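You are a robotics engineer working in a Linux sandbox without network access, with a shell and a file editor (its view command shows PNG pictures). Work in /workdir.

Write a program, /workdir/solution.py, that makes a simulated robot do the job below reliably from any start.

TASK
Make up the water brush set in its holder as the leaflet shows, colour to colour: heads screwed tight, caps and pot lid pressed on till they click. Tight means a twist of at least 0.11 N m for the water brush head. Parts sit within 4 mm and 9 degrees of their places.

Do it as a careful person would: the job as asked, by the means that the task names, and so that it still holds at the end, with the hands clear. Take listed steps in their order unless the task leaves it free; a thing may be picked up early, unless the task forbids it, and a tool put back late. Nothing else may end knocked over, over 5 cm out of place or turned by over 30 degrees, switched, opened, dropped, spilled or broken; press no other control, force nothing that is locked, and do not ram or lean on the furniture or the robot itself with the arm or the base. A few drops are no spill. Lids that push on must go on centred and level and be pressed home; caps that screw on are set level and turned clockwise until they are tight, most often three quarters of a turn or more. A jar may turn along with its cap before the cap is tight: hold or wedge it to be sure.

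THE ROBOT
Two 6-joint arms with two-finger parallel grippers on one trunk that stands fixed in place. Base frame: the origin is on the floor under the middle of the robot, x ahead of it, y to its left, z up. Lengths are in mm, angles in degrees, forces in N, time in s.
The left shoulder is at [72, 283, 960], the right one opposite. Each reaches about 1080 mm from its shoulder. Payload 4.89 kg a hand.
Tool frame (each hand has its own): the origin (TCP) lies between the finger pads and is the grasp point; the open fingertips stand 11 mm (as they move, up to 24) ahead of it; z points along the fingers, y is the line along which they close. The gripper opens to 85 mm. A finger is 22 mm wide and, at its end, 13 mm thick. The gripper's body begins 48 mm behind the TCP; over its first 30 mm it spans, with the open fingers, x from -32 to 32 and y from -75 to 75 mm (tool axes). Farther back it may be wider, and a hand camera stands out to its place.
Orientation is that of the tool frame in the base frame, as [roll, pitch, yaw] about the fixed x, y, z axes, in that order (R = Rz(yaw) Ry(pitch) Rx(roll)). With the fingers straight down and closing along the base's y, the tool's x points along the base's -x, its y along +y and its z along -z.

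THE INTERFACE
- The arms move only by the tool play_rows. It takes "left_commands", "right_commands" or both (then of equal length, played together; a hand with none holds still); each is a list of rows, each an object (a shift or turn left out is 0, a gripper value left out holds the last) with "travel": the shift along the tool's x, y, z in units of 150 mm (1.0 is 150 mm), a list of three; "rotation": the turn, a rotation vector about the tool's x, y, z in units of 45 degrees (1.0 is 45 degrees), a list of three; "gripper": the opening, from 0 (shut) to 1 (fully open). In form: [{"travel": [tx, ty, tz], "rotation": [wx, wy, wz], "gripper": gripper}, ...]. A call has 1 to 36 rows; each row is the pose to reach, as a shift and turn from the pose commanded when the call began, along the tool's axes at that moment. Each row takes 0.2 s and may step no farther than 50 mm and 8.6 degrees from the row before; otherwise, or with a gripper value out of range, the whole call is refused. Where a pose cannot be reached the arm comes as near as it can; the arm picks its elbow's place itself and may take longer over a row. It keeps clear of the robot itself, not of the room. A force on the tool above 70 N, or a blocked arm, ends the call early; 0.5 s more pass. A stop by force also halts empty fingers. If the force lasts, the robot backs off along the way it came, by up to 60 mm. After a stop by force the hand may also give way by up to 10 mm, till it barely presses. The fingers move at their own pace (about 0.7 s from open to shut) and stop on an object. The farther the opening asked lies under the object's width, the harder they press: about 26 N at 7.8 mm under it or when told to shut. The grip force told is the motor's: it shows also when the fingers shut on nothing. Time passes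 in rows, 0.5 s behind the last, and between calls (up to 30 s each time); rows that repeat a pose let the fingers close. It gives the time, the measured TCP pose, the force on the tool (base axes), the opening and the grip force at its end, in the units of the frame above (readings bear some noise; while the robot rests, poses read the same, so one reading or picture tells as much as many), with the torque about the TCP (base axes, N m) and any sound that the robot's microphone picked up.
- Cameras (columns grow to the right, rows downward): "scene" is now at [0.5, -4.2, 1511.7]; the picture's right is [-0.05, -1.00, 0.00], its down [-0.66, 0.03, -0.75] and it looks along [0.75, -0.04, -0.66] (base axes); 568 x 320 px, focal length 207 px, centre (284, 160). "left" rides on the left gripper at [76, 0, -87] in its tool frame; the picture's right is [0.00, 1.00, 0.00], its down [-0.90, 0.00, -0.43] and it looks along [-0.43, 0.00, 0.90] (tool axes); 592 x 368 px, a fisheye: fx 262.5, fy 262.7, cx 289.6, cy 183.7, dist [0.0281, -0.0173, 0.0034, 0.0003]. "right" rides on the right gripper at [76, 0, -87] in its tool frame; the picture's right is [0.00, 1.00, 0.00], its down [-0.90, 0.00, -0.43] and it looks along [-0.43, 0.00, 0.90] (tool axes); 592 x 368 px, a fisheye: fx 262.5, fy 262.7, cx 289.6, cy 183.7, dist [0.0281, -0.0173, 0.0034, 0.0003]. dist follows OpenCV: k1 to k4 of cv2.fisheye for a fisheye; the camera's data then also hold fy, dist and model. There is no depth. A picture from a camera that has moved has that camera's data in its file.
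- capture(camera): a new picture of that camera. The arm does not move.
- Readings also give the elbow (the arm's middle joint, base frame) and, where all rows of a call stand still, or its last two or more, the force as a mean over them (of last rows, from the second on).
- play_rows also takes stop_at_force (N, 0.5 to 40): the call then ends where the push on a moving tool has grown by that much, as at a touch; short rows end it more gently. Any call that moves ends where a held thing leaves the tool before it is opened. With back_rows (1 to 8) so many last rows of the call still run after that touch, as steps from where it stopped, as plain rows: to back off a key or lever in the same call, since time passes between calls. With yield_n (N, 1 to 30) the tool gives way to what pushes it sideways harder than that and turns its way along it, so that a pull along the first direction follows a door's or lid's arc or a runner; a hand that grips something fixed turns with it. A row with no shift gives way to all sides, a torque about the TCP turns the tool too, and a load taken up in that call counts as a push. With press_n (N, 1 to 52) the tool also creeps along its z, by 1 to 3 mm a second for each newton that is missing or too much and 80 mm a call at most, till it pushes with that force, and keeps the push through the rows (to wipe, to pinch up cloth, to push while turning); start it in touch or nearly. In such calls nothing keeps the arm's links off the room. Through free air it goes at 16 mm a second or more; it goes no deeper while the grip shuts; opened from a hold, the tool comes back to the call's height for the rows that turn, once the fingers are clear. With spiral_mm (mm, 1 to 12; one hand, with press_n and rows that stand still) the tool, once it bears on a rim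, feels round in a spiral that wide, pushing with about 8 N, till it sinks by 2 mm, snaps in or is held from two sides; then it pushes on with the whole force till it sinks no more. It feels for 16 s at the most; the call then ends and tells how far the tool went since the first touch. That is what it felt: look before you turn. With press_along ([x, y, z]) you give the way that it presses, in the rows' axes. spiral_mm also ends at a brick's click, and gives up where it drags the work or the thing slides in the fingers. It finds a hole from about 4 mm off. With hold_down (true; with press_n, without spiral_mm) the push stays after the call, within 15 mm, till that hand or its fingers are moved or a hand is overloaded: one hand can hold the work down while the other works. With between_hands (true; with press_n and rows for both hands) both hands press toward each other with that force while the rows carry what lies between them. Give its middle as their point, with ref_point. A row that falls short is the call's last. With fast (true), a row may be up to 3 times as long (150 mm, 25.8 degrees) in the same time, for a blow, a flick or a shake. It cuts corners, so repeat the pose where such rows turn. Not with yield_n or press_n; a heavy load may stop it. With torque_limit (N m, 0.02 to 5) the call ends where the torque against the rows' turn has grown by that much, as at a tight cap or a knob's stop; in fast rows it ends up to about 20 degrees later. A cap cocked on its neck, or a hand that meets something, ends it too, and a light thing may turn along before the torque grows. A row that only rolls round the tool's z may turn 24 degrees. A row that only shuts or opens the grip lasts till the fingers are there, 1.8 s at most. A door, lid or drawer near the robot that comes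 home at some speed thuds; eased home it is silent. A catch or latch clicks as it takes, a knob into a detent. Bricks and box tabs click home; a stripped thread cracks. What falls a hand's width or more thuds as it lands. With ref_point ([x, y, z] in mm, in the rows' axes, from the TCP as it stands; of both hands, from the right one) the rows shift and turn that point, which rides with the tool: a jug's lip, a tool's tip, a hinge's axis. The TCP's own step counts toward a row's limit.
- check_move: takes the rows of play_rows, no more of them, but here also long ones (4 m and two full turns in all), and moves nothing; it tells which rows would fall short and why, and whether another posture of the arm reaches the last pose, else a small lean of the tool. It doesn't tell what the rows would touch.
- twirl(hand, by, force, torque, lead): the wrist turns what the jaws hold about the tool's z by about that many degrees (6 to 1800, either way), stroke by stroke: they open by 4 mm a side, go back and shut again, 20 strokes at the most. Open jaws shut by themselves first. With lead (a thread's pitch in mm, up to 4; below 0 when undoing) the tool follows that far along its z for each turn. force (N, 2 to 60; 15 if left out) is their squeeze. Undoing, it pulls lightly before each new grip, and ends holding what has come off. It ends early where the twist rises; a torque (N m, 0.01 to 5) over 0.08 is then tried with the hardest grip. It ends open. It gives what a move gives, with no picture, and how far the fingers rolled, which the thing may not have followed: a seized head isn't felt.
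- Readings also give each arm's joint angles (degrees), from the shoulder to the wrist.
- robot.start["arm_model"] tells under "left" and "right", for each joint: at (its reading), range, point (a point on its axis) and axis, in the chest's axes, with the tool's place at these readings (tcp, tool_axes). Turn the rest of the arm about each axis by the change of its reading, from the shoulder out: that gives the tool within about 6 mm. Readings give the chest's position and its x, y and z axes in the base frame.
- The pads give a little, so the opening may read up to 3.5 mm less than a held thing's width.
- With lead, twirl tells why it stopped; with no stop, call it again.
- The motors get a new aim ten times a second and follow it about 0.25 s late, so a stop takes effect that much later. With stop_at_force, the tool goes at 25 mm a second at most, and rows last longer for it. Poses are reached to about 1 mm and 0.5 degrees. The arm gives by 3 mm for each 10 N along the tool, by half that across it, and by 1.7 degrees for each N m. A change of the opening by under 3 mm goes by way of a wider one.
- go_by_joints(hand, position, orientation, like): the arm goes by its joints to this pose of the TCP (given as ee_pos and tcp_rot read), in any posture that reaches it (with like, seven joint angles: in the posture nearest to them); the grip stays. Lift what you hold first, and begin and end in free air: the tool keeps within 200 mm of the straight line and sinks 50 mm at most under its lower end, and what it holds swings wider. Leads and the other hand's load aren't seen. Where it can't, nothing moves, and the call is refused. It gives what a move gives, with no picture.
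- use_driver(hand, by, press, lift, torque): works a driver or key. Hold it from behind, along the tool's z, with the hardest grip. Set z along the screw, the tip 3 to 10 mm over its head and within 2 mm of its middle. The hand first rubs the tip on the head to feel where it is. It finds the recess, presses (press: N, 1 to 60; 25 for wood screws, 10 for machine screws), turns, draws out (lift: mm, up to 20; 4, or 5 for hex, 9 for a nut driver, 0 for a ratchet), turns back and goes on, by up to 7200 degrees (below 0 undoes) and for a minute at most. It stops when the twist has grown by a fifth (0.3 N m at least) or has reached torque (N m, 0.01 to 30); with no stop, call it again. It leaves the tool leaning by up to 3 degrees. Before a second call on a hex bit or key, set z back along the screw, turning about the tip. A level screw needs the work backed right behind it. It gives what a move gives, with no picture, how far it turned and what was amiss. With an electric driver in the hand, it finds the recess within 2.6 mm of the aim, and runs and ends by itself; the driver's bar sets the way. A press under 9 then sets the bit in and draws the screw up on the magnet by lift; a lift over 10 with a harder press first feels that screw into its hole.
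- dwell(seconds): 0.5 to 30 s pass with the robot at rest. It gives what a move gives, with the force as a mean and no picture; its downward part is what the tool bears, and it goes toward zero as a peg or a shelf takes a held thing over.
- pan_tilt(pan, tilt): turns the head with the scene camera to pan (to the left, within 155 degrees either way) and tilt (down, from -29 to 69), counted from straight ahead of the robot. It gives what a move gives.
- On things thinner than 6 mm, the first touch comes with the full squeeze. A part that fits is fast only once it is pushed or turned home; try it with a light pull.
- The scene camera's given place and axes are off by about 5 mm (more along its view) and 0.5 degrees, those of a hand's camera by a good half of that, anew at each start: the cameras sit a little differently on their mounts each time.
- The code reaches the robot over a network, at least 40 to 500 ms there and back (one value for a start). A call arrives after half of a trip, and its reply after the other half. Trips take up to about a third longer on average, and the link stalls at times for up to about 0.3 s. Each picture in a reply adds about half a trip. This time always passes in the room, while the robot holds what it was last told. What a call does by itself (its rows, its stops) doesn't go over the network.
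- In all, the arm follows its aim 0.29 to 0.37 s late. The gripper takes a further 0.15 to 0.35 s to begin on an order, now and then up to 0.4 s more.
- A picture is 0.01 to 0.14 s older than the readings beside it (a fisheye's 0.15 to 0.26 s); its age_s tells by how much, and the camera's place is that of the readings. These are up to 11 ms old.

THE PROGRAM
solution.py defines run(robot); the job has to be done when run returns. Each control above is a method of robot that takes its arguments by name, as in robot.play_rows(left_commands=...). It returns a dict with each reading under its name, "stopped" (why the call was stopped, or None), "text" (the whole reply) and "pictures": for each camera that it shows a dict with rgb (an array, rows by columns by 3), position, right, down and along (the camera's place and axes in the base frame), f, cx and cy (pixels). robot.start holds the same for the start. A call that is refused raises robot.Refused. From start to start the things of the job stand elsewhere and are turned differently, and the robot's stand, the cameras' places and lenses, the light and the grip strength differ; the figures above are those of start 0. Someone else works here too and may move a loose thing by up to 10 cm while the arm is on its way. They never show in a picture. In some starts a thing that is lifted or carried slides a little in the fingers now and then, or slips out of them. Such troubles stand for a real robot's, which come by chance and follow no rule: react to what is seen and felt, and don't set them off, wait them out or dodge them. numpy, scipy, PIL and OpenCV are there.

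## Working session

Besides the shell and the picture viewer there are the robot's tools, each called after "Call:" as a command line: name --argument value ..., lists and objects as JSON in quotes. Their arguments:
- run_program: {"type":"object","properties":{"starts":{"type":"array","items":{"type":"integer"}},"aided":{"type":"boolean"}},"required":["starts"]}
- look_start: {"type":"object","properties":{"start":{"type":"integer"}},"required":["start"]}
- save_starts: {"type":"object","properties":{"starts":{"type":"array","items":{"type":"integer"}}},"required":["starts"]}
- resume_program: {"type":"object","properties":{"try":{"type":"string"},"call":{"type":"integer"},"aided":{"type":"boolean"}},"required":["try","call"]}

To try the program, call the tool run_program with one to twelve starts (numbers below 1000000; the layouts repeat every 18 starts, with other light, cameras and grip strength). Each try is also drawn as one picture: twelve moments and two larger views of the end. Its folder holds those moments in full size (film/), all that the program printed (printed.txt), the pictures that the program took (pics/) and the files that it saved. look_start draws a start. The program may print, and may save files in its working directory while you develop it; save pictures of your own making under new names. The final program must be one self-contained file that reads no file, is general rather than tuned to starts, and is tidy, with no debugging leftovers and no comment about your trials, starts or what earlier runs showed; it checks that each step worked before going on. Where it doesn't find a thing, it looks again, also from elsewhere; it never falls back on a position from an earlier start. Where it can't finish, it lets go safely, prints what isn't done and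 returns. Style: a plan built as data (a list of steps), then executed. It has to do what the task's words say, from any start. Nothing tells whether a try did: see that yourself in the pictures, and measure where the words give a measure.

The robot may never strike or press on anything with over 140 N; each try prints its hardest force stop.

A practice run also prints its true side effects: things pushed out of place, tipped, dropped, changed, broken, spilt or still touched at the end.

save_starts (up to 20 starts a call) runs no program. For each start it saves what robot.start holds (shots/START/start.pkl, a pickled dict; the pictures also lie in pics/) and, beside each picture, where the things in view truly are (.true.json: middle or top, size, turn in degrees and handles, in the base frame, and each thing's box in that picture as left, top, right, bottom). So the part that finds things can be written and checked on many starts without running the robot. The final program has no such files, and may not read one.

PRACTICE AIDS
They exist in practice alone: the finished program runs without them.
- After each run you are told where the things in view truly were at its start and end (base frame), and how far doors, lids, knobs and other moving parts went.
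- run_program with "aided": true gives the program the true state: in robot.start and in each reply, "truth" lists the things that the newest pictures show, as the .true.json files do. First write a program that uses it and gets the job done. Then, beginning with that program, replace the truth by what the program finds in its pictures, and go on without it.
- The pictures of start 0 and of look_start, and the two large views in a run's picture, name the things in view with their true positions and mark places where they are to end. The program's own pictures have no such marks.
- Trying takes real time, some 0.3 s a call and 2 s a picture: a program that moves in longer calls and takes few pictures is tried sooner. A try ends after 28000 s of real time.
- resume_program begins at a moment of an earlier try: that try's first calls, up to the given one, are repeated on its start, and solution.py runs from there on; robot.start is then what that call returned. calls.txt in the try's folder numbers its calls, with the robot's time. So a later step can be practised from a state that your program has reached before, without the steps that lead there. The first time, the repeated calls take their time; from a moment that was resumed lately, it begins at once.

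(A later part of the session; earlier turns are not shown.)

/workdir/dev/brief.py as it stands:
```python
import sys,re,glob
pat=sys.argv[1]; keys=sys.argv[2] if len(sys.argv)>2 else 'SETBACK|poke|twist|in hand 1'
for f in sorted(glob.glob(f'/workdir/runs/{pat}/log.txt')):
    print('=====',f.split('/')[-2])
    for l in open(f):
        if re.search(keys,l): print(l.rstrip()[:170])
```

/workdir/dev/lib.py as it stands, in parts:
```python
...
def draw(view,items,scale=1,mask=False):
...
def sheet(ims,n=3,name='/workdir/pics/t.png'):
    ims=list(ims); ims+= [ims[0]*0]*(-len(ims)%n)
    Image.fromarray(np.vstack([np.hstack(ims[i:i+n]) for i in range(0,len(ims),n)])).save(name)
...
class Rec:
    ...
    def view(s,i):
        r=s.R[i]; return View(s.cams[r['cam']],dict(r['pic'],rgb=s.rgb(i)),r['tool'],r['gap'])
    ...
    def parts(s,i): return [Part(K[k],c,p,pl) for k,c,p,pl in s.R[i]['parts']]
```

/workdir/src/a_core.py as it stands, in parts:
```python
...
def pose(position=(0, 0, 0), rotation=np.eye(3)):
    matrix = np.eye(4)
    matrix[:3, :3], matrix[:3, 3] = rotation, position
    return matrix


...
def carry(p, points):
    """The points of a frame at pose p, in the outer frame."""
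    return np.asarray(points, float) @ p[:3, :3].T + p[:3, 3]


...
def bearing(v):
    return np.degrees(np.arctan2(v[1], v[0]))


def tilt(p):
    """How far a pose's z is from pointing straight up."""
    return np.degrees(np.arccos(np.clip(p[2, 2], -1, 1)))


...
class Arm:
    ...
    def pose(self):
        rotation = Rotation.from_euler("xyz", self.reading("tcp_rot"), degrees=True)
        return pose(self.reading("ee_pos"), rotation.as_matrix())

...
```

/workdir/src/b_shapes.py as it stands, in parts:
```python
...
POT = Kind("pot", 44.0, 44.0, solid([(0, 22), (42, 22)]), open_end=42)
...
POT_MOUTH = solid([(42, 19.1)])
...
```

Call:
run_program --starts '[0,1,3,7,10,15]' --aided true

```text
start 0: the program ran to its end; ended at 2632 s after 829 calls; force stops 0; side effects: pen pot lid on the floor; picture: runs/020_start0/film.png
truly, at the start (base frame, mm): water brush barrel middle [785.0, 82.0, 746.0], turned -86.0 degrees; water brush barrel middle [764.0, 39.0, 746.0], turned -90.0 degrees; water brush barrel middle [744.0, 125.0, 746.0], turned -85.0 degrees; water pot middle [748.0, -245.0, 761.0], turned 0.0 degrees; water brush head middle [796.0, -96.0, 771.0], turned -117.0 degrees; water brush cap middle [703.0, 83.0, 760.0], turned -149.0 degrees; water brush head middle [761.0, -139.0, 763.0], turned -145.0 degrees; water brush cap middle [825.0, 137.0, 760.0], turned -136.0 degrees; water brush head middle [821.0, 189.0, 762.0], turned 118.0 degrees; water brush cap middle [837.0, 36.0, 760.0], turned 121.0 degrees; water pot lid middle [846.0, -197.0, 746.0], turned -129.0 degrees; thin brush middle [812.0, 349.0, 755.0], turned -90.0 degrees; thick brush middle [812.0, 376.0, 757.0], turned -90.0 degrees; thin brush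 middle [812.0, 320.0, 755.0], turned -90.0 degrees; thick brush middle [812.0, 289.0, 757.0], turned -90.0 degrees; notched board middle [797.0, 305.0, 748.0], turned -90.0 degrees
truly, at the end (base frame, mm): water brush barrel middle [785.0, 82.0, 746.0], turned -86.0 degrees; water brush barrel middle [764.0, 39.0, 746.0], turned -90.0 degrees; water brush barrel middle [744.0, 125.0, 746.0], turned -85.0 degrees; water pot middle [888.0, -129.0, 783.0], turned -47.0 degrees; water brush head middle [796.0, -96.0, 771.0], turned -117.0 degrees; water brush cap middle [703.0, 83.0, 760.0], turned -149.0 degrees; water brush head middle [761.0, -139.0, 763.0], turned -145.0 degrees; water brush cap middle [825.0, 137.0, 760.0], turned -136.0 degrees; water brush head middle [821.0, 189.0, 762.0], turned 118.0 degrees; water brush cap middle [837.0, 36.0, 760.0], turned 121.0 degrees; water pot lid middle [906.0, -527.0, 6.0], turned -91.0 degrees; brass knob middle [722.0, 485.0, 750.0], turned -90.0 degrees; thick brush middle [812.0, 376.0, 757.0], turned -90.0 degrees; thin brush middle [812.0, 349.0, 755.0], turned -90.0 degrees; thin brush middle [812.0, 320.0, 755.0], turned -90.0 degrees; notched board middle [797.0, 305.0, 748.0], turned -90.0 degrees
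Setback: dropped on purpose.
Setback: the white pot is no longer where it was.
Setback: dropped on purpose.
Setback: dropped on purpose.
Setback: the yellow lid is nowhere to be seen.
Setback: the yellow lid is nowhere to be seen.
Setback: the yellow lid is nowhere to be seen.
Setback: the yellow lid is nowhere to be seen.
Setback: the yellow lid is nowhere to be seen.
Setback: the yellow lid is nowhere to be seen.
Setback: the yellow lid is nowhere to be seen.
Setback: the yellow lid is nowhere to be seen.
Not done: green barrel, blue barrel, red barrel, green head, blue head, red head, green cap, blue cap, red cap, yellow lid.

start 1: the program ran to its end; ended at 1353 s after 440 calls; force stops 0; side effects: none; picture: runs/020_start1/film.png
truly, at the start (base frame, mm): water brush barrel middle [853.0, 96.0, 746.0], turned -81.0 degrees; water brush barrel middle [810.0, 46.0, 746.0], turned -85.0 degrees; water brush barrel middle [922.0, 151.0, 746.0], turned -100.0 degrees; water pot middle [795.0, -223.0, 761.0], turned -89.0 degrees; water brush head middle [742.0, -234.0, 763.0], turned 127.0 degrees; water brush cap middle [735.0, -44.0, 760.0], turned -152.0 degrees; water brush head middle [874.0, 8.0, 763.0], turned -23.0 degrees; water brush cap middle [835.0, -153.0, 760.0], turned -105.0 degrees; water brush head middle [729.0, -111.0, 762.0], turned -110.0 degrees; water brush cap middle [749.0, -163.0, 760.0], turned -9.0 degrees; water pot lid middle [899.0, -229.0, 746.0], turned 4.0 degrees; thin brush middle [862.0, 233.0, 755.0], turned -90.0 degrees; thick brush middle [862.0, 260.0, 757.0], turned -90.0 degrees; thick brush middle [862.0, 289.0, 757.0], turned -90.0 degrees; notched board middle [847.0, 305.0, 748.0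], turned -90.0 degrees; thin brush middle [862.0, 320.0, 755.0], turned -90.0 degrees
truly, at the end (base frame, mm): water brush barrel middle [853.0, 96.0, 746.0], turned -81.0 degrees; water brush barrel middle [810.0, 46.0, 746.0], turned -85.0 degrees; water brush barrel middle [922.0, 151.0, 746.0], turned -100.0 degrees; water pot middle [938.0, -130.0, 783.0], turned -147.0 degrees; water brush head middle [742.0, -234.0, 763.0], turned 127.0 degrees; water brush cap middle [735.0, -44.0, 760.0], turned -152.0 degrees; water brush head middle [874.0, 8.0, 763.0], turned -23.0 degrees; water brush cap middle [835.0, -153.0, 760.0], turned -105.0 degrees; water brush head middle [729.0, -111.0, 762.0], turned -110.0 degrees; water brush cap middle [749.0, -163.0, 760.0], turned -9.0 degrees; water pot lid middle [972.0, -205.0, 746.0], turned -3.0 degrees; brass knob middle [772.0, 485.0, 750.0], turned -90.0 degrees; thick brush middle [862.0, 376.0, 757.0], turned -90.0 degrees; thin brush middle [862.0, 349.0, 755.0], turned -90.0 degrees; thin brush middle [862.0, 320.0, 755.0], turned -90.0 degrees; notched board middle [847.0, 305.0, 748.0], turned -90.0 degrees
Setback: dropped on purpose.
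Setback: dropped on purpose.
Setback: the yellow lid is not in the fingers.
Setback: dropped on purpose.
Setback: dropped on purpose.
Setback: there is no way to take the yellow lid.
Setback: there is no way to take the yellow lid.
Setback: there is no way to take the yellow lid.
Setback: there is no way to take the yellow lid.
Setback: there is no way to take the yellow lid.
Setback: there is no way to take the yellow lid.
Setback: there is no way to take the yellow lid.
Not done: green barrel, blue barrel, red barrel, green head, blue head, red head, green cap, blue cap, red cap, yellow lid.

start 3: the program ran to its end; ended at 2588 s after 785 calls; force stops 0; side effects: pen pot lid on the floor; picture: runs/020_start3/film.png
truly, at the start (base frame, mm): water brush barrel middle [741.0, 101.0, 746.0], turned -92.0 degrees; water brush barrel middle [689.0, 44.0, 746.0], turned -71.0 degrees; water brush barrel middle [770.0, 160.0, 746.0], turned -114.0 degrees; water pot middle [650.0, -193.0, 761.0], turned 25.0 degrees; water brush head middle [833.0, -219.0, 763.0], turned 135.0 degrees; water brush cap middle [735.0, -196.0, 760.0], turned -99.0 degrees; water brush head middle [782.0, -121.0, 763.0], turned -91.0 degrees; water brush cap middle [884.0, -229.0, 760.0], turned -178.0 degrees; water brush head middle [693.0, 140.0, 762.0], turned 167.0 degrees; water brush cap middle [766.0, 59.0, 760.0], turned -143.0 degrees; water pot lid middle [754.0, -227.0, 746.0], turned -75.0 degrees; thick brush middle [762.0, 260.0, 757.0], turned -90.0 degrees; thin brush middle [762.0, 233.0, 755.0], turned -90.0 degrees; thick brush middle [762.0, 289.0, 757.0], turned -90.0 degrees; thin brush middle [762.0, 320.0, 755.0], turned -90.0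 degrees; notched board middle [747.0, 305.0, 748.0], turned -90.0 degrees
truly, at the end (base frame, mm): water brush barrel middle [741.0, 101.0, 746.0], turned -92.0 degrees; water brush barrel middle [689.0, 44.0, 746.0], turned -71.0 degrees; water brush barrel middle [770.0, 160.0, 746.0], turned -114.0 degrees; water pot middle [839.0, -129.0, 783.0], turned 6.0 degrees; water brush head middle [833.0, -219.0, 763.0], turned 135.0 degrees; water brush cap middle [695.0, -228.0, 748.0], turned -50.0 degrees; water brush head middle [782.0, -121.0, 763.0], turned -91.0 degrees; water brush cap middle [884.0, -229.0, 760.0], turned -178.0 degrees; water brush head middle [693.0, 140.0, 762.0], turned 167.0 degrees; water brush cap middle [766.0, 59.0, 760.0], turned -143.0 degrees; water pot lid middle [342.0, -741.0, 6.0], turned -6.0 degrees; brass knob middle [672.0, 485.0, 750.0], turned -90.0 degrees; thick brush middle [762.0, 376.0, 757.0], turned -90.0 degrees; thin brush middle [762.0, 349.0, 755.0], turned -90.0 degrees; thin brush middle [762.0, 320.0, 755.0], turned -90.0 degrees; notched board middle [747.0, 305.0, 748.0], turned -90.0 degrees
Setback: dropped on purpose.
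Setback: dropped on purpose.
Setback: dropped on purpose.
Setback: the yellow lid is nowhere to be seen.
Setback: the yellow lid is nowhere to be seen.
Setback: the yellow lid is nowhere to be seen.
Setback: the yellow lid is nowhere to be seen.
Setback: the yellow lid is nowhere to be seen.
Setback: the yellow lid is nowhere to be seen.
Setback: the yellow lid is nowhere to be seen.
Setback: the yellow lid is nowhere to be seen.
Not done: green barrel, blue barrel, red barrel, green head, blue head, red head, green cap, blue cap, red cap, yellow lid.

start 7: the program ran to its end; ended at 2775 s after 836 calls; force stops 0; side effects: pen pot lid on the floor; picture: runs/020_start7/film.png
truly, at the start (base frame, mm): water brush barrel middle [801.0, 145.0, 746.0], turned -80.0 degrees; water brush barrel middle [737.0, 81.0, 746.0], turned -83.0 degrees; water brush barrel middle [768.0, 200.0, 746.0], turned -92.0 degrees; water pot middle [692.0, -155.0, 761.0], turned 161.0 degrees; water brush head middle [691.0, -20.0, 763.0], turned -1.0 degrees; water brush cap middle [845.0, -103.0, 760.0], turned -156.0 degrees; water brush head middle [763.0, -209.0, 763.0], turned -9.0 degrees; water brush cap middle [764.0, -162.0, 760.0], turned 150.0 degrees; water brush head middle [808.0, -122.0, 762.0], turned 122.0 degrees; water brush cap middle [905.0, 206.0, 760.0], turned 161.0 degrees; water pot lid middle [828.0, -205.0, 746.0], turned -14.0 degrees; peg board middle [762.0, -15.0, 747.0], turned -90.0 degrees; thin brush middle [812.0, 283.0, 755.0], turned -90.0 degrees; thick brush middle [812.0, 310.0, 757.0], turned -90.0 degrees; thick brush middle [812.0, 339.0, 757.0], turned -90.0 degrees; notched board middle [797.0, 355.0,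 748.0], turned -90.0 degrees
truly, at the end (base frame, mm): water brush barrel middle [801.0, 145.0, 746.0], turned -80.0 degrees; water brush barrel middle [737.0, 81.0, 746.0], turned -83.0 degrees; water brush barrel middle [768.0, 200.0, 746.0], turned -92.0 degrees; water pot middle [888.0, -80.0, 783.0], turned -146.0 degrees; water brush head middle [691.0, -20.0, 763.0], turned -1.0 degrees; water brush cap middle [845.0, -103.0, 760.0], turned -156.0 degrees; water brush head middle [763.0, -209.0, 763.0], turned -9.0 degrees; water brush cap middle [764.0, -162.0, 760.0], turned 150.0 degrees; water brush head middle [836.0, -136.0, 747.0], turned 114.0 degrees; water brush cap middle [905.0, 206.0, 760.0], turned 161.0 degrees; water pot lid middle [798.0, -586.0, 6.0], turned -46.0 degrees; brass knob middle [722.0, 535.0, 750.0], turned -90.0 degrees; thick brush middle [812.0, 426.0, 757.0], turned -90.0 degrees; thin brush middle [812.0, 399.0, 755.0], turned -90.0 degrees; thin brush middle [812.0, 370.0, 755.0], turned -90.0 degrees; notched board middle [797.0, 355.0, 748.0], turned -90.0 degrees
Setback: dropped on purpose.
Setback: dropped on purpose.
Setback: dropped on purpose.
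Setback: dropped on purpose.
Setback: the yellow lid is nowhere to be seen.
Setback: the yellow lid is nowhere to be seen.
Setback: the yellow lid is nowhere to be seen.
Setback: the yellow lid is nowhere to be seen.
Setback: the yellow lid is nowhere to be seen.
Setback: the yellow lid is nowhere to be seen.
Setback: the yellow lid is nowhere to be seen.
Setback: the yellow lid is nowhere to be seen.
Not done: green barrel, blue barrel, red barrel, green head, blue head, red head, green cap, blue cap, red cap, yellow lid.

start 10: the program ran to its end; ended at 3181 s after 871 calls; force stops 0; side effects: pen pot lid on the floor; picture: runs/020_start10/film.png
truly, at the start (base frame, mm): water brush barrel middle [694.0, 191.0, 746.0], turned -98.0 degrees; water brush barrel middle [687.0, 141.0, 746.0], turned -89.0 degrees; water brush barrel middle [773.0, 260.0, 746.0], turned -99.0 degrees; water pot middle [641.0, -155.0, 761.0], turned -22.0 degrees; water brush head middle [642.0, 62.0, 763.0], turned 70.0 degrees; water brush cap middle [768.0, 218.0, 760.0], turned 29.0 degrees; water brush head middle [751.0, -57.0, 763.0], turned 24.0 degrees; water brush cap middle [652.0, -91.0, 760.0], turned -19.0 degrees; water brush head middle [828.0, 215.0, 762.0], turned 80.0 degrees; water brush cap middle [705.0, -127.0, 760.0], turned -29.0 degrees; water pot lid middle [834.0, -149.0, 746.0], turned -151.0 degrees; peg board middle [712.0, 35.0, 747.0], turned -90.0 degrees; thick brush middle [762.0, 360.0, 757.0], turned -90.0 degrees; thick brush middle [762.0, 389.0, 757.0], turned -90.0 degrees; thin brush middle [762.0, 333.0, 755.0], turned -90.0 degrees; thin brush middle [762.0, 420.0, 755.0], turned -90.0 degrees
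truly, at the end (base frame, mm): water brush barrel middle [694.0, 191.0, 746.0], turned -98.0 degrees; water brush barrel middle [687.0, 141.0, 746.0], turned -89.0 degrees; water brush barrel middle [773.0, 260.0, 746.0], turned -99.0 degrees; water pot middle [839.0, -30.0, 783.0], turned -59.0 degrees; water brush head middle [642.0, 62.0, 763.0], turned 70.0 degrees; water brush cap middle [768.0, 218.0, 760.0], turned 29.0 degrees; water brush head middle [733.0, -35.0, 763.0], turned 23.0 degrees; water brush cap middle [644.0, -79.0, 748.0], turned 30.0 degrees; water brush head middle [828.0, 215.0, 762.0], turned 80.0 degrees; water brush cap middle [730.0, -116.0, 748.0], turned -72.0 degrees; water pot lid middle [978.0, -264.0, 6.0], turned 129.0 degrees; thick brush middle [762.0, 389.0, 757.0], turned -90.0 degrees; thin brush middle [762.0, 420.0, 755.0], turned -90.0 degrees; thin brush middle [762.0, 449.0, 755.0], turned -90.0 degrees; notched board middle [747.0, 405.0, 748.0], turned -90.0 degrees; thick brush middle [762.0, 476.0, 757.0], turned -90.0 degrees
Setback: dropped on purpose.
Setback: the white pot is no longer where it was.
Setback: dropped on purpose.
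Setback: dropped on purpose.
Setback: the yellow lid is no longer where it was.
Setback: dropped on purpose.
Setback: the yellow lid is nowhere to be seen.
Setback: the yellow lid is nowhere to be seen.
Setback: the yellow lid is nowhere to be seen.
Setback: the yellow lid is nowhere to be seen.
Setback: the yellow lid is nowhere to be seen.
Setback: the yellow lid is nowhere to be seen.
Setback: the yellow lid is nowhere to be seen.
Not done: green barrel, blue barrel, red barrel, green head, blue head, red head, green cap, blue cap, red cap, yellow lid.

start 15: the program ran to its end; ended at 2628 s after 728 calls; force stops 0; side effects: none; picture: runs/020_start15/film.png
truly, at the start (base frame, mm): water brush barrel middle [791.0, 238.0, 746.0], turned -76.0 degrees; water brush barrel middle [760.0, 191.0, 746.0], turned -94.0 degrees; water brush barrel middle [859.0, 321.0, 746.0], turned -107.0 degrees; water pot middle [725.0, -45.0, 761.0], turned 60.0 degrees; water brush head middle [690.0, 77.0, 763.0], turned 67.0 degrees; water brush cap middle [816.0, 182.0, 760.0], turned 167.0 degrees; water brush head middle [774.0, 337.0, 763.0], turned 59.0 degrees; water brush cap middle [896.0, -92.0, 760.0], turned -82.0 degrees; water brush head middle [785.0, -9.0, 762.0], turned 72.0 degrees; water brush cap middle [842.0, 127.0, 760.0], turned 113.0 degrees; water pot lid middle [822.0, -86.0, 746.0], turned -96.0 degrees; peg board middle [762.0, 85.0, 747.0], turned -90.0 degrees; thick brush middle [812.0, 410.0, 757.0], turned -90.0 degrees; thin brush middle [812.0, 383.0, 755.0], turned -90.0 degrees; thick brush middle [812.0, 439.0, 757.0], turned -90.0 degrees; notched board middle [797.0, 455.0, 748.0], turned -90.0 degrees
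truly, at the end (base frame, mm): water brush barrel middle [791.0, 238.0, 746.0], turned -76.0 degrees; water brush barrel middle [760.0, 191.0, 746.0], turned -94.0 degrees; water brush barrel middle [859.0, 321.0, 746.0], turned -107.0 degrees; water pot middle [942.0, 27.0, 786.0], turned 119.0 degrees; water brush head middle [690.0, 77.0, 763.0], turned 67.0 degrees; water brush cap middle [816.0, 182.0, 760.0], turned 167.0 degrees; water brush head middle [774.0, 337.0, 763.0], turned 59.0 degrees; water brush cap middle [896.0, -92.0, 760.0], turned -82.0 degrees; water brush head middle [785.0, -9.0, 762.0], turned 72.0 degrees; water brush cap middle [842.0, 127.0, 760.0], turned 113.0 degrees; water pot lid middle [822.0, -86.0, 746.0], turned -96.0 degrees; thick brush middle [812.0, 410.0, 757.0], turned -90.0 degrees; thick brush middle [812.0, 439.0, 757.0], turned -90.0 degrees; thin brush middle [812.0, 383.0, 755.0], turned -90.0 degrees; notched board middle [797.0, 455.0, 748.0], turned -90.0 degrees; thin brush middle [812.0, 470.0, 755.0], turned -90.0 degrees
Setback: dropped on purpose.
Setback: dropped on purpose.
Setback: the white pot is nowhere to be seen.
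Setback: the white pot is nowhere to be seen.
Setback: the white pot is nowhere to be seen.
Setback: the white pot is nowhere to be seen.
Setback: the white pot is nowhere to be seen.
Setback: the white pot is nowhere to be seen.
Setback: the white pot is nowhere to be seen.
Setback: the white pot is nowhere to be seen.
Not done: green barrel, blue barrel, red barrel, green head, blue head, red head, green cap, blue cap, red cap, white pot, yellow lid.
```

```bash
cd /workdir; python dev/brief.py '020_*' 'DROPPING|found (white pot|yellow lid) \[|shift |hover|put down|gripped|in hand|DONE|SETBACK (the . is no|.*fingers|.*longer)' | awk '!/found/ || !(($4 $5 $6 $7) in s) {print} /found/ {s[$4 $5 $6 $7]=1}' | grep -v "tilt 0/0 z \[740.0, 7[58][12].0\]>$" | sed -E 's/before <.*after//; s/ +/ /g; s/^\[[0-9]+ /[/' | cut -c1-150 | grep -v gripped | head -120
```

```text
===== 020_start0
[#13] hover white pot right match 0.92 moved [-0.3 -0.5 -0. ] <off [-0.6 -0.2 0.3] tilt 0/0 z [740.0, 78
[#13] DROPPING white pot foot [ 827. -179.6 827.6] tilt 0
[#24] found white pot [ 828.7 -155.7 766.4] 0.86 <off [-0.3 0.3 -0.6] tilt 19/19 z [738.0, 795.0]>
[#24] shift yellow lid right skew 0 margin 6.0 9.0 from [ 845.6 -196.4 745.8] to [ 855. -241.8 745.8] -180
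[#25] hover yellow lid right match 0.76 moved [ 0.1 -0.5 0. ] <off [-0.3 0.1 -0.2] tilt 0/0 z [740.0, 
[#25] put down yellow lid height 0.0
[#25] shift white pot right skew 90 margin 8.5 9.0 from [ 828.7 -155.7 766.4] to [ 810.1 -166.7 761.3] -180
[#26] hover white pot right match 0.38 moved [-2.3 -0.9 -0. ] <off [ 1.6 -6. 5.4] tilt 19/0 z [740.0,
[#26] SETBACK the white pot is no longer where it was
[#38] hover white pot right match 0.95 moved [ 0.5 -0.4 -0. ] <off [ 0.4 -0.1 0.3] tilt 0/0 z [740.0, 7
[#38] DROPPING white pot foot [ 858.8 -147.4 828. ] tilt 14
[#49] found white pot [ 770.4 -257.2 761.3] 0.71 <off [-0.6 0.8 0.3] tilt 180/180 z [740.0, 782.0]>
[#49] shift white pot right skew 0 margin 9.0 9.0 from [ 770.4 -257.2 761.3] to [ 765. -241.6 762.3] -120
[#50] hover white pot right match 0.87 moved [ 0.3 -0.6 -0. ] <off [-0.4 0.3 0.3] tilt 180/180 z [
[#50] put down white pot height 0.15
[#51] hover white pot right match 0.85 moved [-5. 3.6 0. ] <off [-0.2 0.6 0.3] tilt 90/90 z [731.
[#52] in hand 1 <off [ 0.3 -0.1 0.6] tilt 0/0 z [791.0, 833.0]> slide 0.91 match 0.68
[#53] DONE white pot
[#54] hover yellow lid right match 0.89 moved [ 0.1 0. -0. ] <off [-0. -0.3 -0.2] tilt 0/0 z [740.0, 
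[#54] DROPPING yellow lid foot [ 894.2 -163.2 850.7] tilt 43
===== 020_start1
[#13] DROPPING white pot foot [ 876.4 -189.8 843.1] tilt 40
[#24] found white pot [ 973.6 -214. 762.2] 0.68 <off [ 0.6 -0. 0.2] tilt 90/90 z [731.0, 793.0]>
[#24] shift white pot right skew 0 margin 9.0 9.0 from [ 973.6 -214. 762.2] to [ 837.1 -214.3 762.2] -90
[#25] hover white pot right match 0.69 moved [ 1.1 0.6 -0. ] <off [1.7 0.6 0.2] tilt 90/90 z [731.0, 
[#25] put down white pot height 0.05
[#26] hover white pot right match 0.77 moved [-0.8 -1.4 0. ] <off [-0.3 0.1 0.2] tilt 90/90 z [731.0, 
[#26] DROPPING white pot foot [ 866.7 -200.6 843.5] tilt 11
[#37] found white pot [ 926.8 -204.7 762.2] 0.76 <off [0.8 0.3 0.2] tilt 90/90 z [731.0, 793.0]>
[#37] shift yellow lid right skew 0 margin 9.0 9.0 from [ 900.8 -244.2 745.7] to [ 837.1 -229.3 745.7] -180
[#38] hover yellow lid right match 0.84 moved [-0.6 0.1 0. ] <off [-0.8 -0.1 -0.3] tilt 0/0 z [740.0, 
[#38] put down yellow lid height 0.46
[#38] shift white pot right skew 90 margin 8.5 9.0 from [ 926.8 -204.7 762.2] to [ 927.1 -229.4 762.2] 45
[#39] hover white pot right match 0.89 moved [-0.7 -0.2 0. ] <off [0.1 0.2 0.2] tilt 90/91 z [731.0, 793
[#39] put down white pot height 0.52
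[#40] hover white pot right match 0.87 moved [ 0.4 -1.4 0. ] <off [-0. -0.9 0.2] tilt 90/90 z [731.
[#41] in hand 1 <off [ 0.3 -0.3 1.2] tilt 0/1 z [789.0, 833.0]> slide 2.53 match 0.76
[#42] DONE white pot
[#43] hover yellow lid right match 0.87 moved [-0.2 0.5 0. ] <off [-0.3 0.4 -0.3] tilt 0/0 z [740.0, 
[#43] SETBACK the yellow lid is not in the fingers
[#55] hover yellow lid right match 0.92 moved [ 0.1 0.3 -0. ] <off [ 0.7 0.1 -0.3] tilt 0/0 z [740.0, 
[#55] DROPPING yellow lid foot [ 881.6 -252.9 837.1] tilt 0
[#67] hover yellow lid right match 0.88 moved [-0.3 0.2 -0. ] <off [-0.3 0.6 -0.3] tilt 0/0 z [740.0, 
[#67] DROPPING yellow lid foot [ 897.8 -209.2 846.6] tilt 44
[#78] found yellow lid [ 971.4 -204.8 745.7] 0.65 <off [-0.6 0.2 -0.3] tilt 180/180 z [740.0, 751.0]>
[#100] found yellow lid [ 971.5 -204.7 745.7] 0.67 <off [-0.5 0.3 -0.3] tilt 180/180 z [740.0, 751.0]>
[#155] found yellow lid [ 971.3 -204.5 745.7] 0.64 <off [-0.7 0.5 -0.3] tilt 180/180 z [740.0, 751.0]>
===== 020_start10
[#13] hover white pot right match 0.9 moved [-0.5 0.1 -0. ] <off [-0.5 0.3 -0.4] tilt 0/0 z [740.0, 78
[#13] DROPPING white pot foot [ 700.7 -133.7 841. ] tilt 40
[#36] hover white pot right match 0.07 moved [-0.2 -1. -0. ] <off [-0. -0.3 -0.4] tilt 0/0 z [740.0, 7
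[#36] SETBACK the white pot is no longer where it was
[#48] hover white pot right match 0.9 moved [ 0.2 -0.2 -0. ] <off [-0.3 0.3 -0.4] tilt 0/0 z [740.0, 78
[#48] DROPPING white pot foot [769.7 -78.2 827.7] tilt 1
[#59] found white pot [743.8 -73.3 761.6] 0.79 <off [-1.2 0.7 -0.4] tilt 90/90 z [731.0, 793.0]>
[#59] shift white pot right skew 0 margin 9.0 9.0 from [743.8 -73.3 761.6] to [779. -91.7 761.6] 30
[#60] hover white pot right match 0.72 moved [ 0.2 -0.1 -0. ] <off [-1. 0.6 -0.4] tilt 90/90 z [731.
[#60] put down white pot height 0.17
[#61] hover white pot right match 0.8 moved [ 2.9 -1.3 0. ] <off [ 0.5 0. -0.4] tilt 90/90 z [732.0
[#62] in hand 1 <off [ 0. 0.3 -0.6] tilt 0/0 z [790.0, 832.0]> slide 0.82 match 0.61
[#63] DONE white pot
[#64] hover yellow lid right match 0.91 moved [ 0.1 0.2 -0. ] <off [ 0. 0.2 -0.9] tilt 0/0 z [740.0, 
[#64] DROPPING yellow lid foot [ 851.1 -114.5 846.9] tilt 43
[#75] found yellow lid [ 899.4 -100.5 765.5] 0.47 <off [-3.6 0.5 2.5] tilt 113/126 z [737.0, 790.0]>
[#75] shift yellow lid right skew 0 margin 9.0 9.0 from [ 899.4 -100.5 765.5] to [ 839. -106.7 764.9] 90
[#76] hover yellow lid right match 0.6 moved [-0.4 0.3 -0. ] <off [-4. 0.1 2.5] tilt 113/126 z [
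[#76] put down yellow lid height 1.97
[#76] shift yellow lid right skew 90 margin 8.5 9.0 from [ 840.1 -107. 764.9] to [ 839. -121.7 764.9] 60
[#77] hover yellow lid right match 0.08 moved [0.6 1.4 0. ] before after
[#77] SETBACK the yellow lid is no longer where it was
[#88] found yellow lid [ 842.7 -134. 745.1] 0.74 <off [-0.3 0. -0.9] tilt 180/180 z [740.0, 751.0]>
[#88] shift yellow lid right skew 0 margin 7.5 9.0 from [ 842.7 -134. 745.1] to [ 794. -136.7 764.9] -75
[#89] hover yellow lid right match 0.98 moved [ 0.3 -0.2 -0. ] <off [-0. -0.1 -0.9] tilt 180/180 z 
[#89] put down yellow lid height 0.81
[#90] hover yellow lid right match 0.85 moved [-6.7 -2.2 0. ] <off [-0.1 0.3 -1.1] tilt 90/91 z [734
[#90] DROPPING yellow lid foot [814. -89.5 861.9] tilt 57
===== 020_start15
[#13] hover white pot right match 0.95 moved [ 0.4 -0. -0. ] <off [-0.3 -0. 0.2] tilt 0/0 z [740.0, 78
[#13] DROPPING white pot foot [817.1 -7.9 828.3] tilt 0
[#25] hover white pot left match 0.96 moved [ 0.2 0. -0. ] <off [-0.6 0.6 0.2] tilt 0/0 z [740.0, 78
[#25] DROPPING white pot foot [885.6 11.7 840.2] tilt 40
===== 020_start3
[#13] hover white pot right match 0.89 moved [ 0.2 -0. -0. ] <off [-0.5 0.1 0.1] tilt 0/0 z [740.0, 78
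[#13] DROPPING white pot foot [ 786.3 -158.8 841.3] tilt 40
[#25] hover white pot right match 0.91 moved [-0.1 0.1 -0. ] <off [-0.6 -0.1 0.1] tilt 0/0 z [740.0, 7
[#25] DROPPING white pot foot [ 808.4 -155.9 839.4] tilt 40
[#36] found white pot [ 695.7 -147.2 762.1] 0.7 <off [-0.3 -0.2 0.1] tilt 90/90 z [738.0, 786.0]>
[#37] hover white pot right match 0.89 moved [0.1 0.3 0. ] <off [-0.2 -0.1 0.1] tilt 90/90 z [738.0, 
[#38] in hand 1 <off [ 0. -0.2 0.4] tilt 0/0 z [789.0, 831.0]> slide 1.19 match 0.6
[#39] DONE white pot
[#40] hover yellow lid right match 0.91 moved [ 0. 0. -0.] <off [-0.4 0.4 -0.4] tilt 0/0 z [740.0, 751
[#40] DROPPING yellow lid foot [ 803.9 -170.5 841.5] tilt 0
===== 020_start7
[#13] hover white pot right match 0.85 moved [-0.6 0.2 -0. ] <off [-1.1 1. -0.1] tilt 0/0 z [740.0, 78
[#13] DROPPING white pot foot [ 798.2 -124.9 841.3] tilt 41
[#24] found white pot [757.7 -97.7 761.9] 0.65 <off [-0.3 0.3 -0.1] tilt 90/90 z [734.0, 790.0]>
[#25] hover white pot right match 0.87 moved [ 0.3 -0.5 0. ] <off [ 0. -0.3 -0.1] tilt 90/90 z [734.
[#25] DROPPING white pot foot [808.2 -92.9 831.2] tilt 11
[#36] found white pot [ 840.8 -169.4 767.6] 0.63 <off [-0.2 0.6 -0.4] tilt 113/113 z [731.0, 805.0]>
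[#36] shift white pot right skew 0 margin 9.0 9.0 from [ 840.8 -169.4 767.6] to [ 784.5 -115.9 761.9] 60
[#37] hover white pot right match 0.9 moved [-0.7 0.6 -0. ] <off [-0.7 1.2 -0.4] tilt 113/113 z [7
[#37] put down white pot height -0.11
[#38] hover white pot right match 0.82 moved [ 3.7 -1.1 0. ] <off [-0.3 -0.1 -0.1] tilt 90/90 z [731.
[#39] in hand 1 <off [-0.5 0.4 0.4] tilt 0/1 z [790.0, 833.0]> slide 0.29 match 0.67
[#40] DONE white pot
[#41] hover yellow lid right match 0.9 moved [-0.2 0. -0. ] <off [ 0.4 0.5 -0.6] tilt 0/0 z [740.0, 7
[#41] DROPPING yellow lid foot [ 874.2 -111.7 842.9] tilt 0
[#52] found yellow lid [ 882.7 -171.9 745.4] 0.71 <off [-0.3 0.1 -0.6] tilt 180/180 z [740.0, 751.0]>
[#52] shift yellow lid right skew 0 margin 6.5 9.0 from [ 882.7 -171.9 745.4] to [ 844.5 -190.9 765.2] -75
[#53] hover yellow lid right match 0.97 moved [ 0.2 -0. -0. ] <off [-0.1 0. -0.6] tilt 180/180 z 
[#53] put down yellow lid height 0.45
[#54] hover yellow lid right match 0.89 moved [-1.2 -1.6 0. ] <off [-0.4 0.2 -0.8] tilt 90/90 z [731
[#54] DROPPING yellow lid foot [ 872.5 -125. 864.5] tilt 44
```

```bash
cd /workdir; grep -E "#(24|35|36)\]" runs/020_start10/log.txt | grep -E "pot|None|fetch" | cut -c1-200; cat > /tmp/v.py <<'E'
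exec(open('dev/lib.py').read())
r=Rec('020_start10'); ims=[]
for i in (35,47):
    v=r.view(i); p=[q for q in r.parts(i) if q.kind is POT][0]
    ims.append(draw(v,[carry(p.pose,POT_MOUTH)],mask=True)); print(180-tilt(v.tool),bearing(v.tool[:,2]),v.tool[:3,3],p.pose[:3,3])
sheet(ims,2)
E
python /tmp/v.py
```

```text
[195 #24]    on_seat white pot 0 [-0.2  0.4 -1.4] [0.5 0.1] 0.09
[195 #24]    on_seat white pot 4 [-0.3  0.4 -0.7] [0.4 0. ] 0.09
[195 #24]    on_seat white pot 8 [0.7 0.2 6.6] [-0.2 -0. ] 0.04
[195 #24] found white pot None 0.4 
[195 #24] review white pot [inf inf inf] False False
[295 #35]    on_seat white pot 0 [ 0.5  0.  -5.7] [-0.3 -0. ] 0.12
[295 #35]    on_seat white pot 4 [-0.4 -0.3 -4. ] [ 0.1 -0.1] 0.11
[295 #35]    on_seat white pot 8 [-0.3 -0.5  5.3] [0. 0.] 0.11
[295 #35] found white pot [ 684.1 -121.3  760.6] 1.0 <off [ 0.1  0.7 -0.4] tilt 0/0 z [740.0, 782.0]>
[295 #35] review white pot [-154.4  -91.6  -22. ] False False
[295 #35] fetch white pot 9.0 right 0
[326 #36] hover white pot right match 0.07 moved [-0.2 -1.  -0. ] before <off [ 0.1  0.7 -0.4] tilt 0/0 z [740.0, 782.0]> after <off [-0.  -0.3 -0.4] tilt 0/0 z [740.0, 782.0]>
[326 #36] SETBACK the white pot is no longer where it was 
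14.800000000000011 0.0999999999999733 [ 678.8 -118.7  847.9] [ 684.14 -121.32  739.57]
14.900327967866133 40.38889853218325 [ 655.5 -153.7  845. ] [ 659.52 -154.48  739.57]
```

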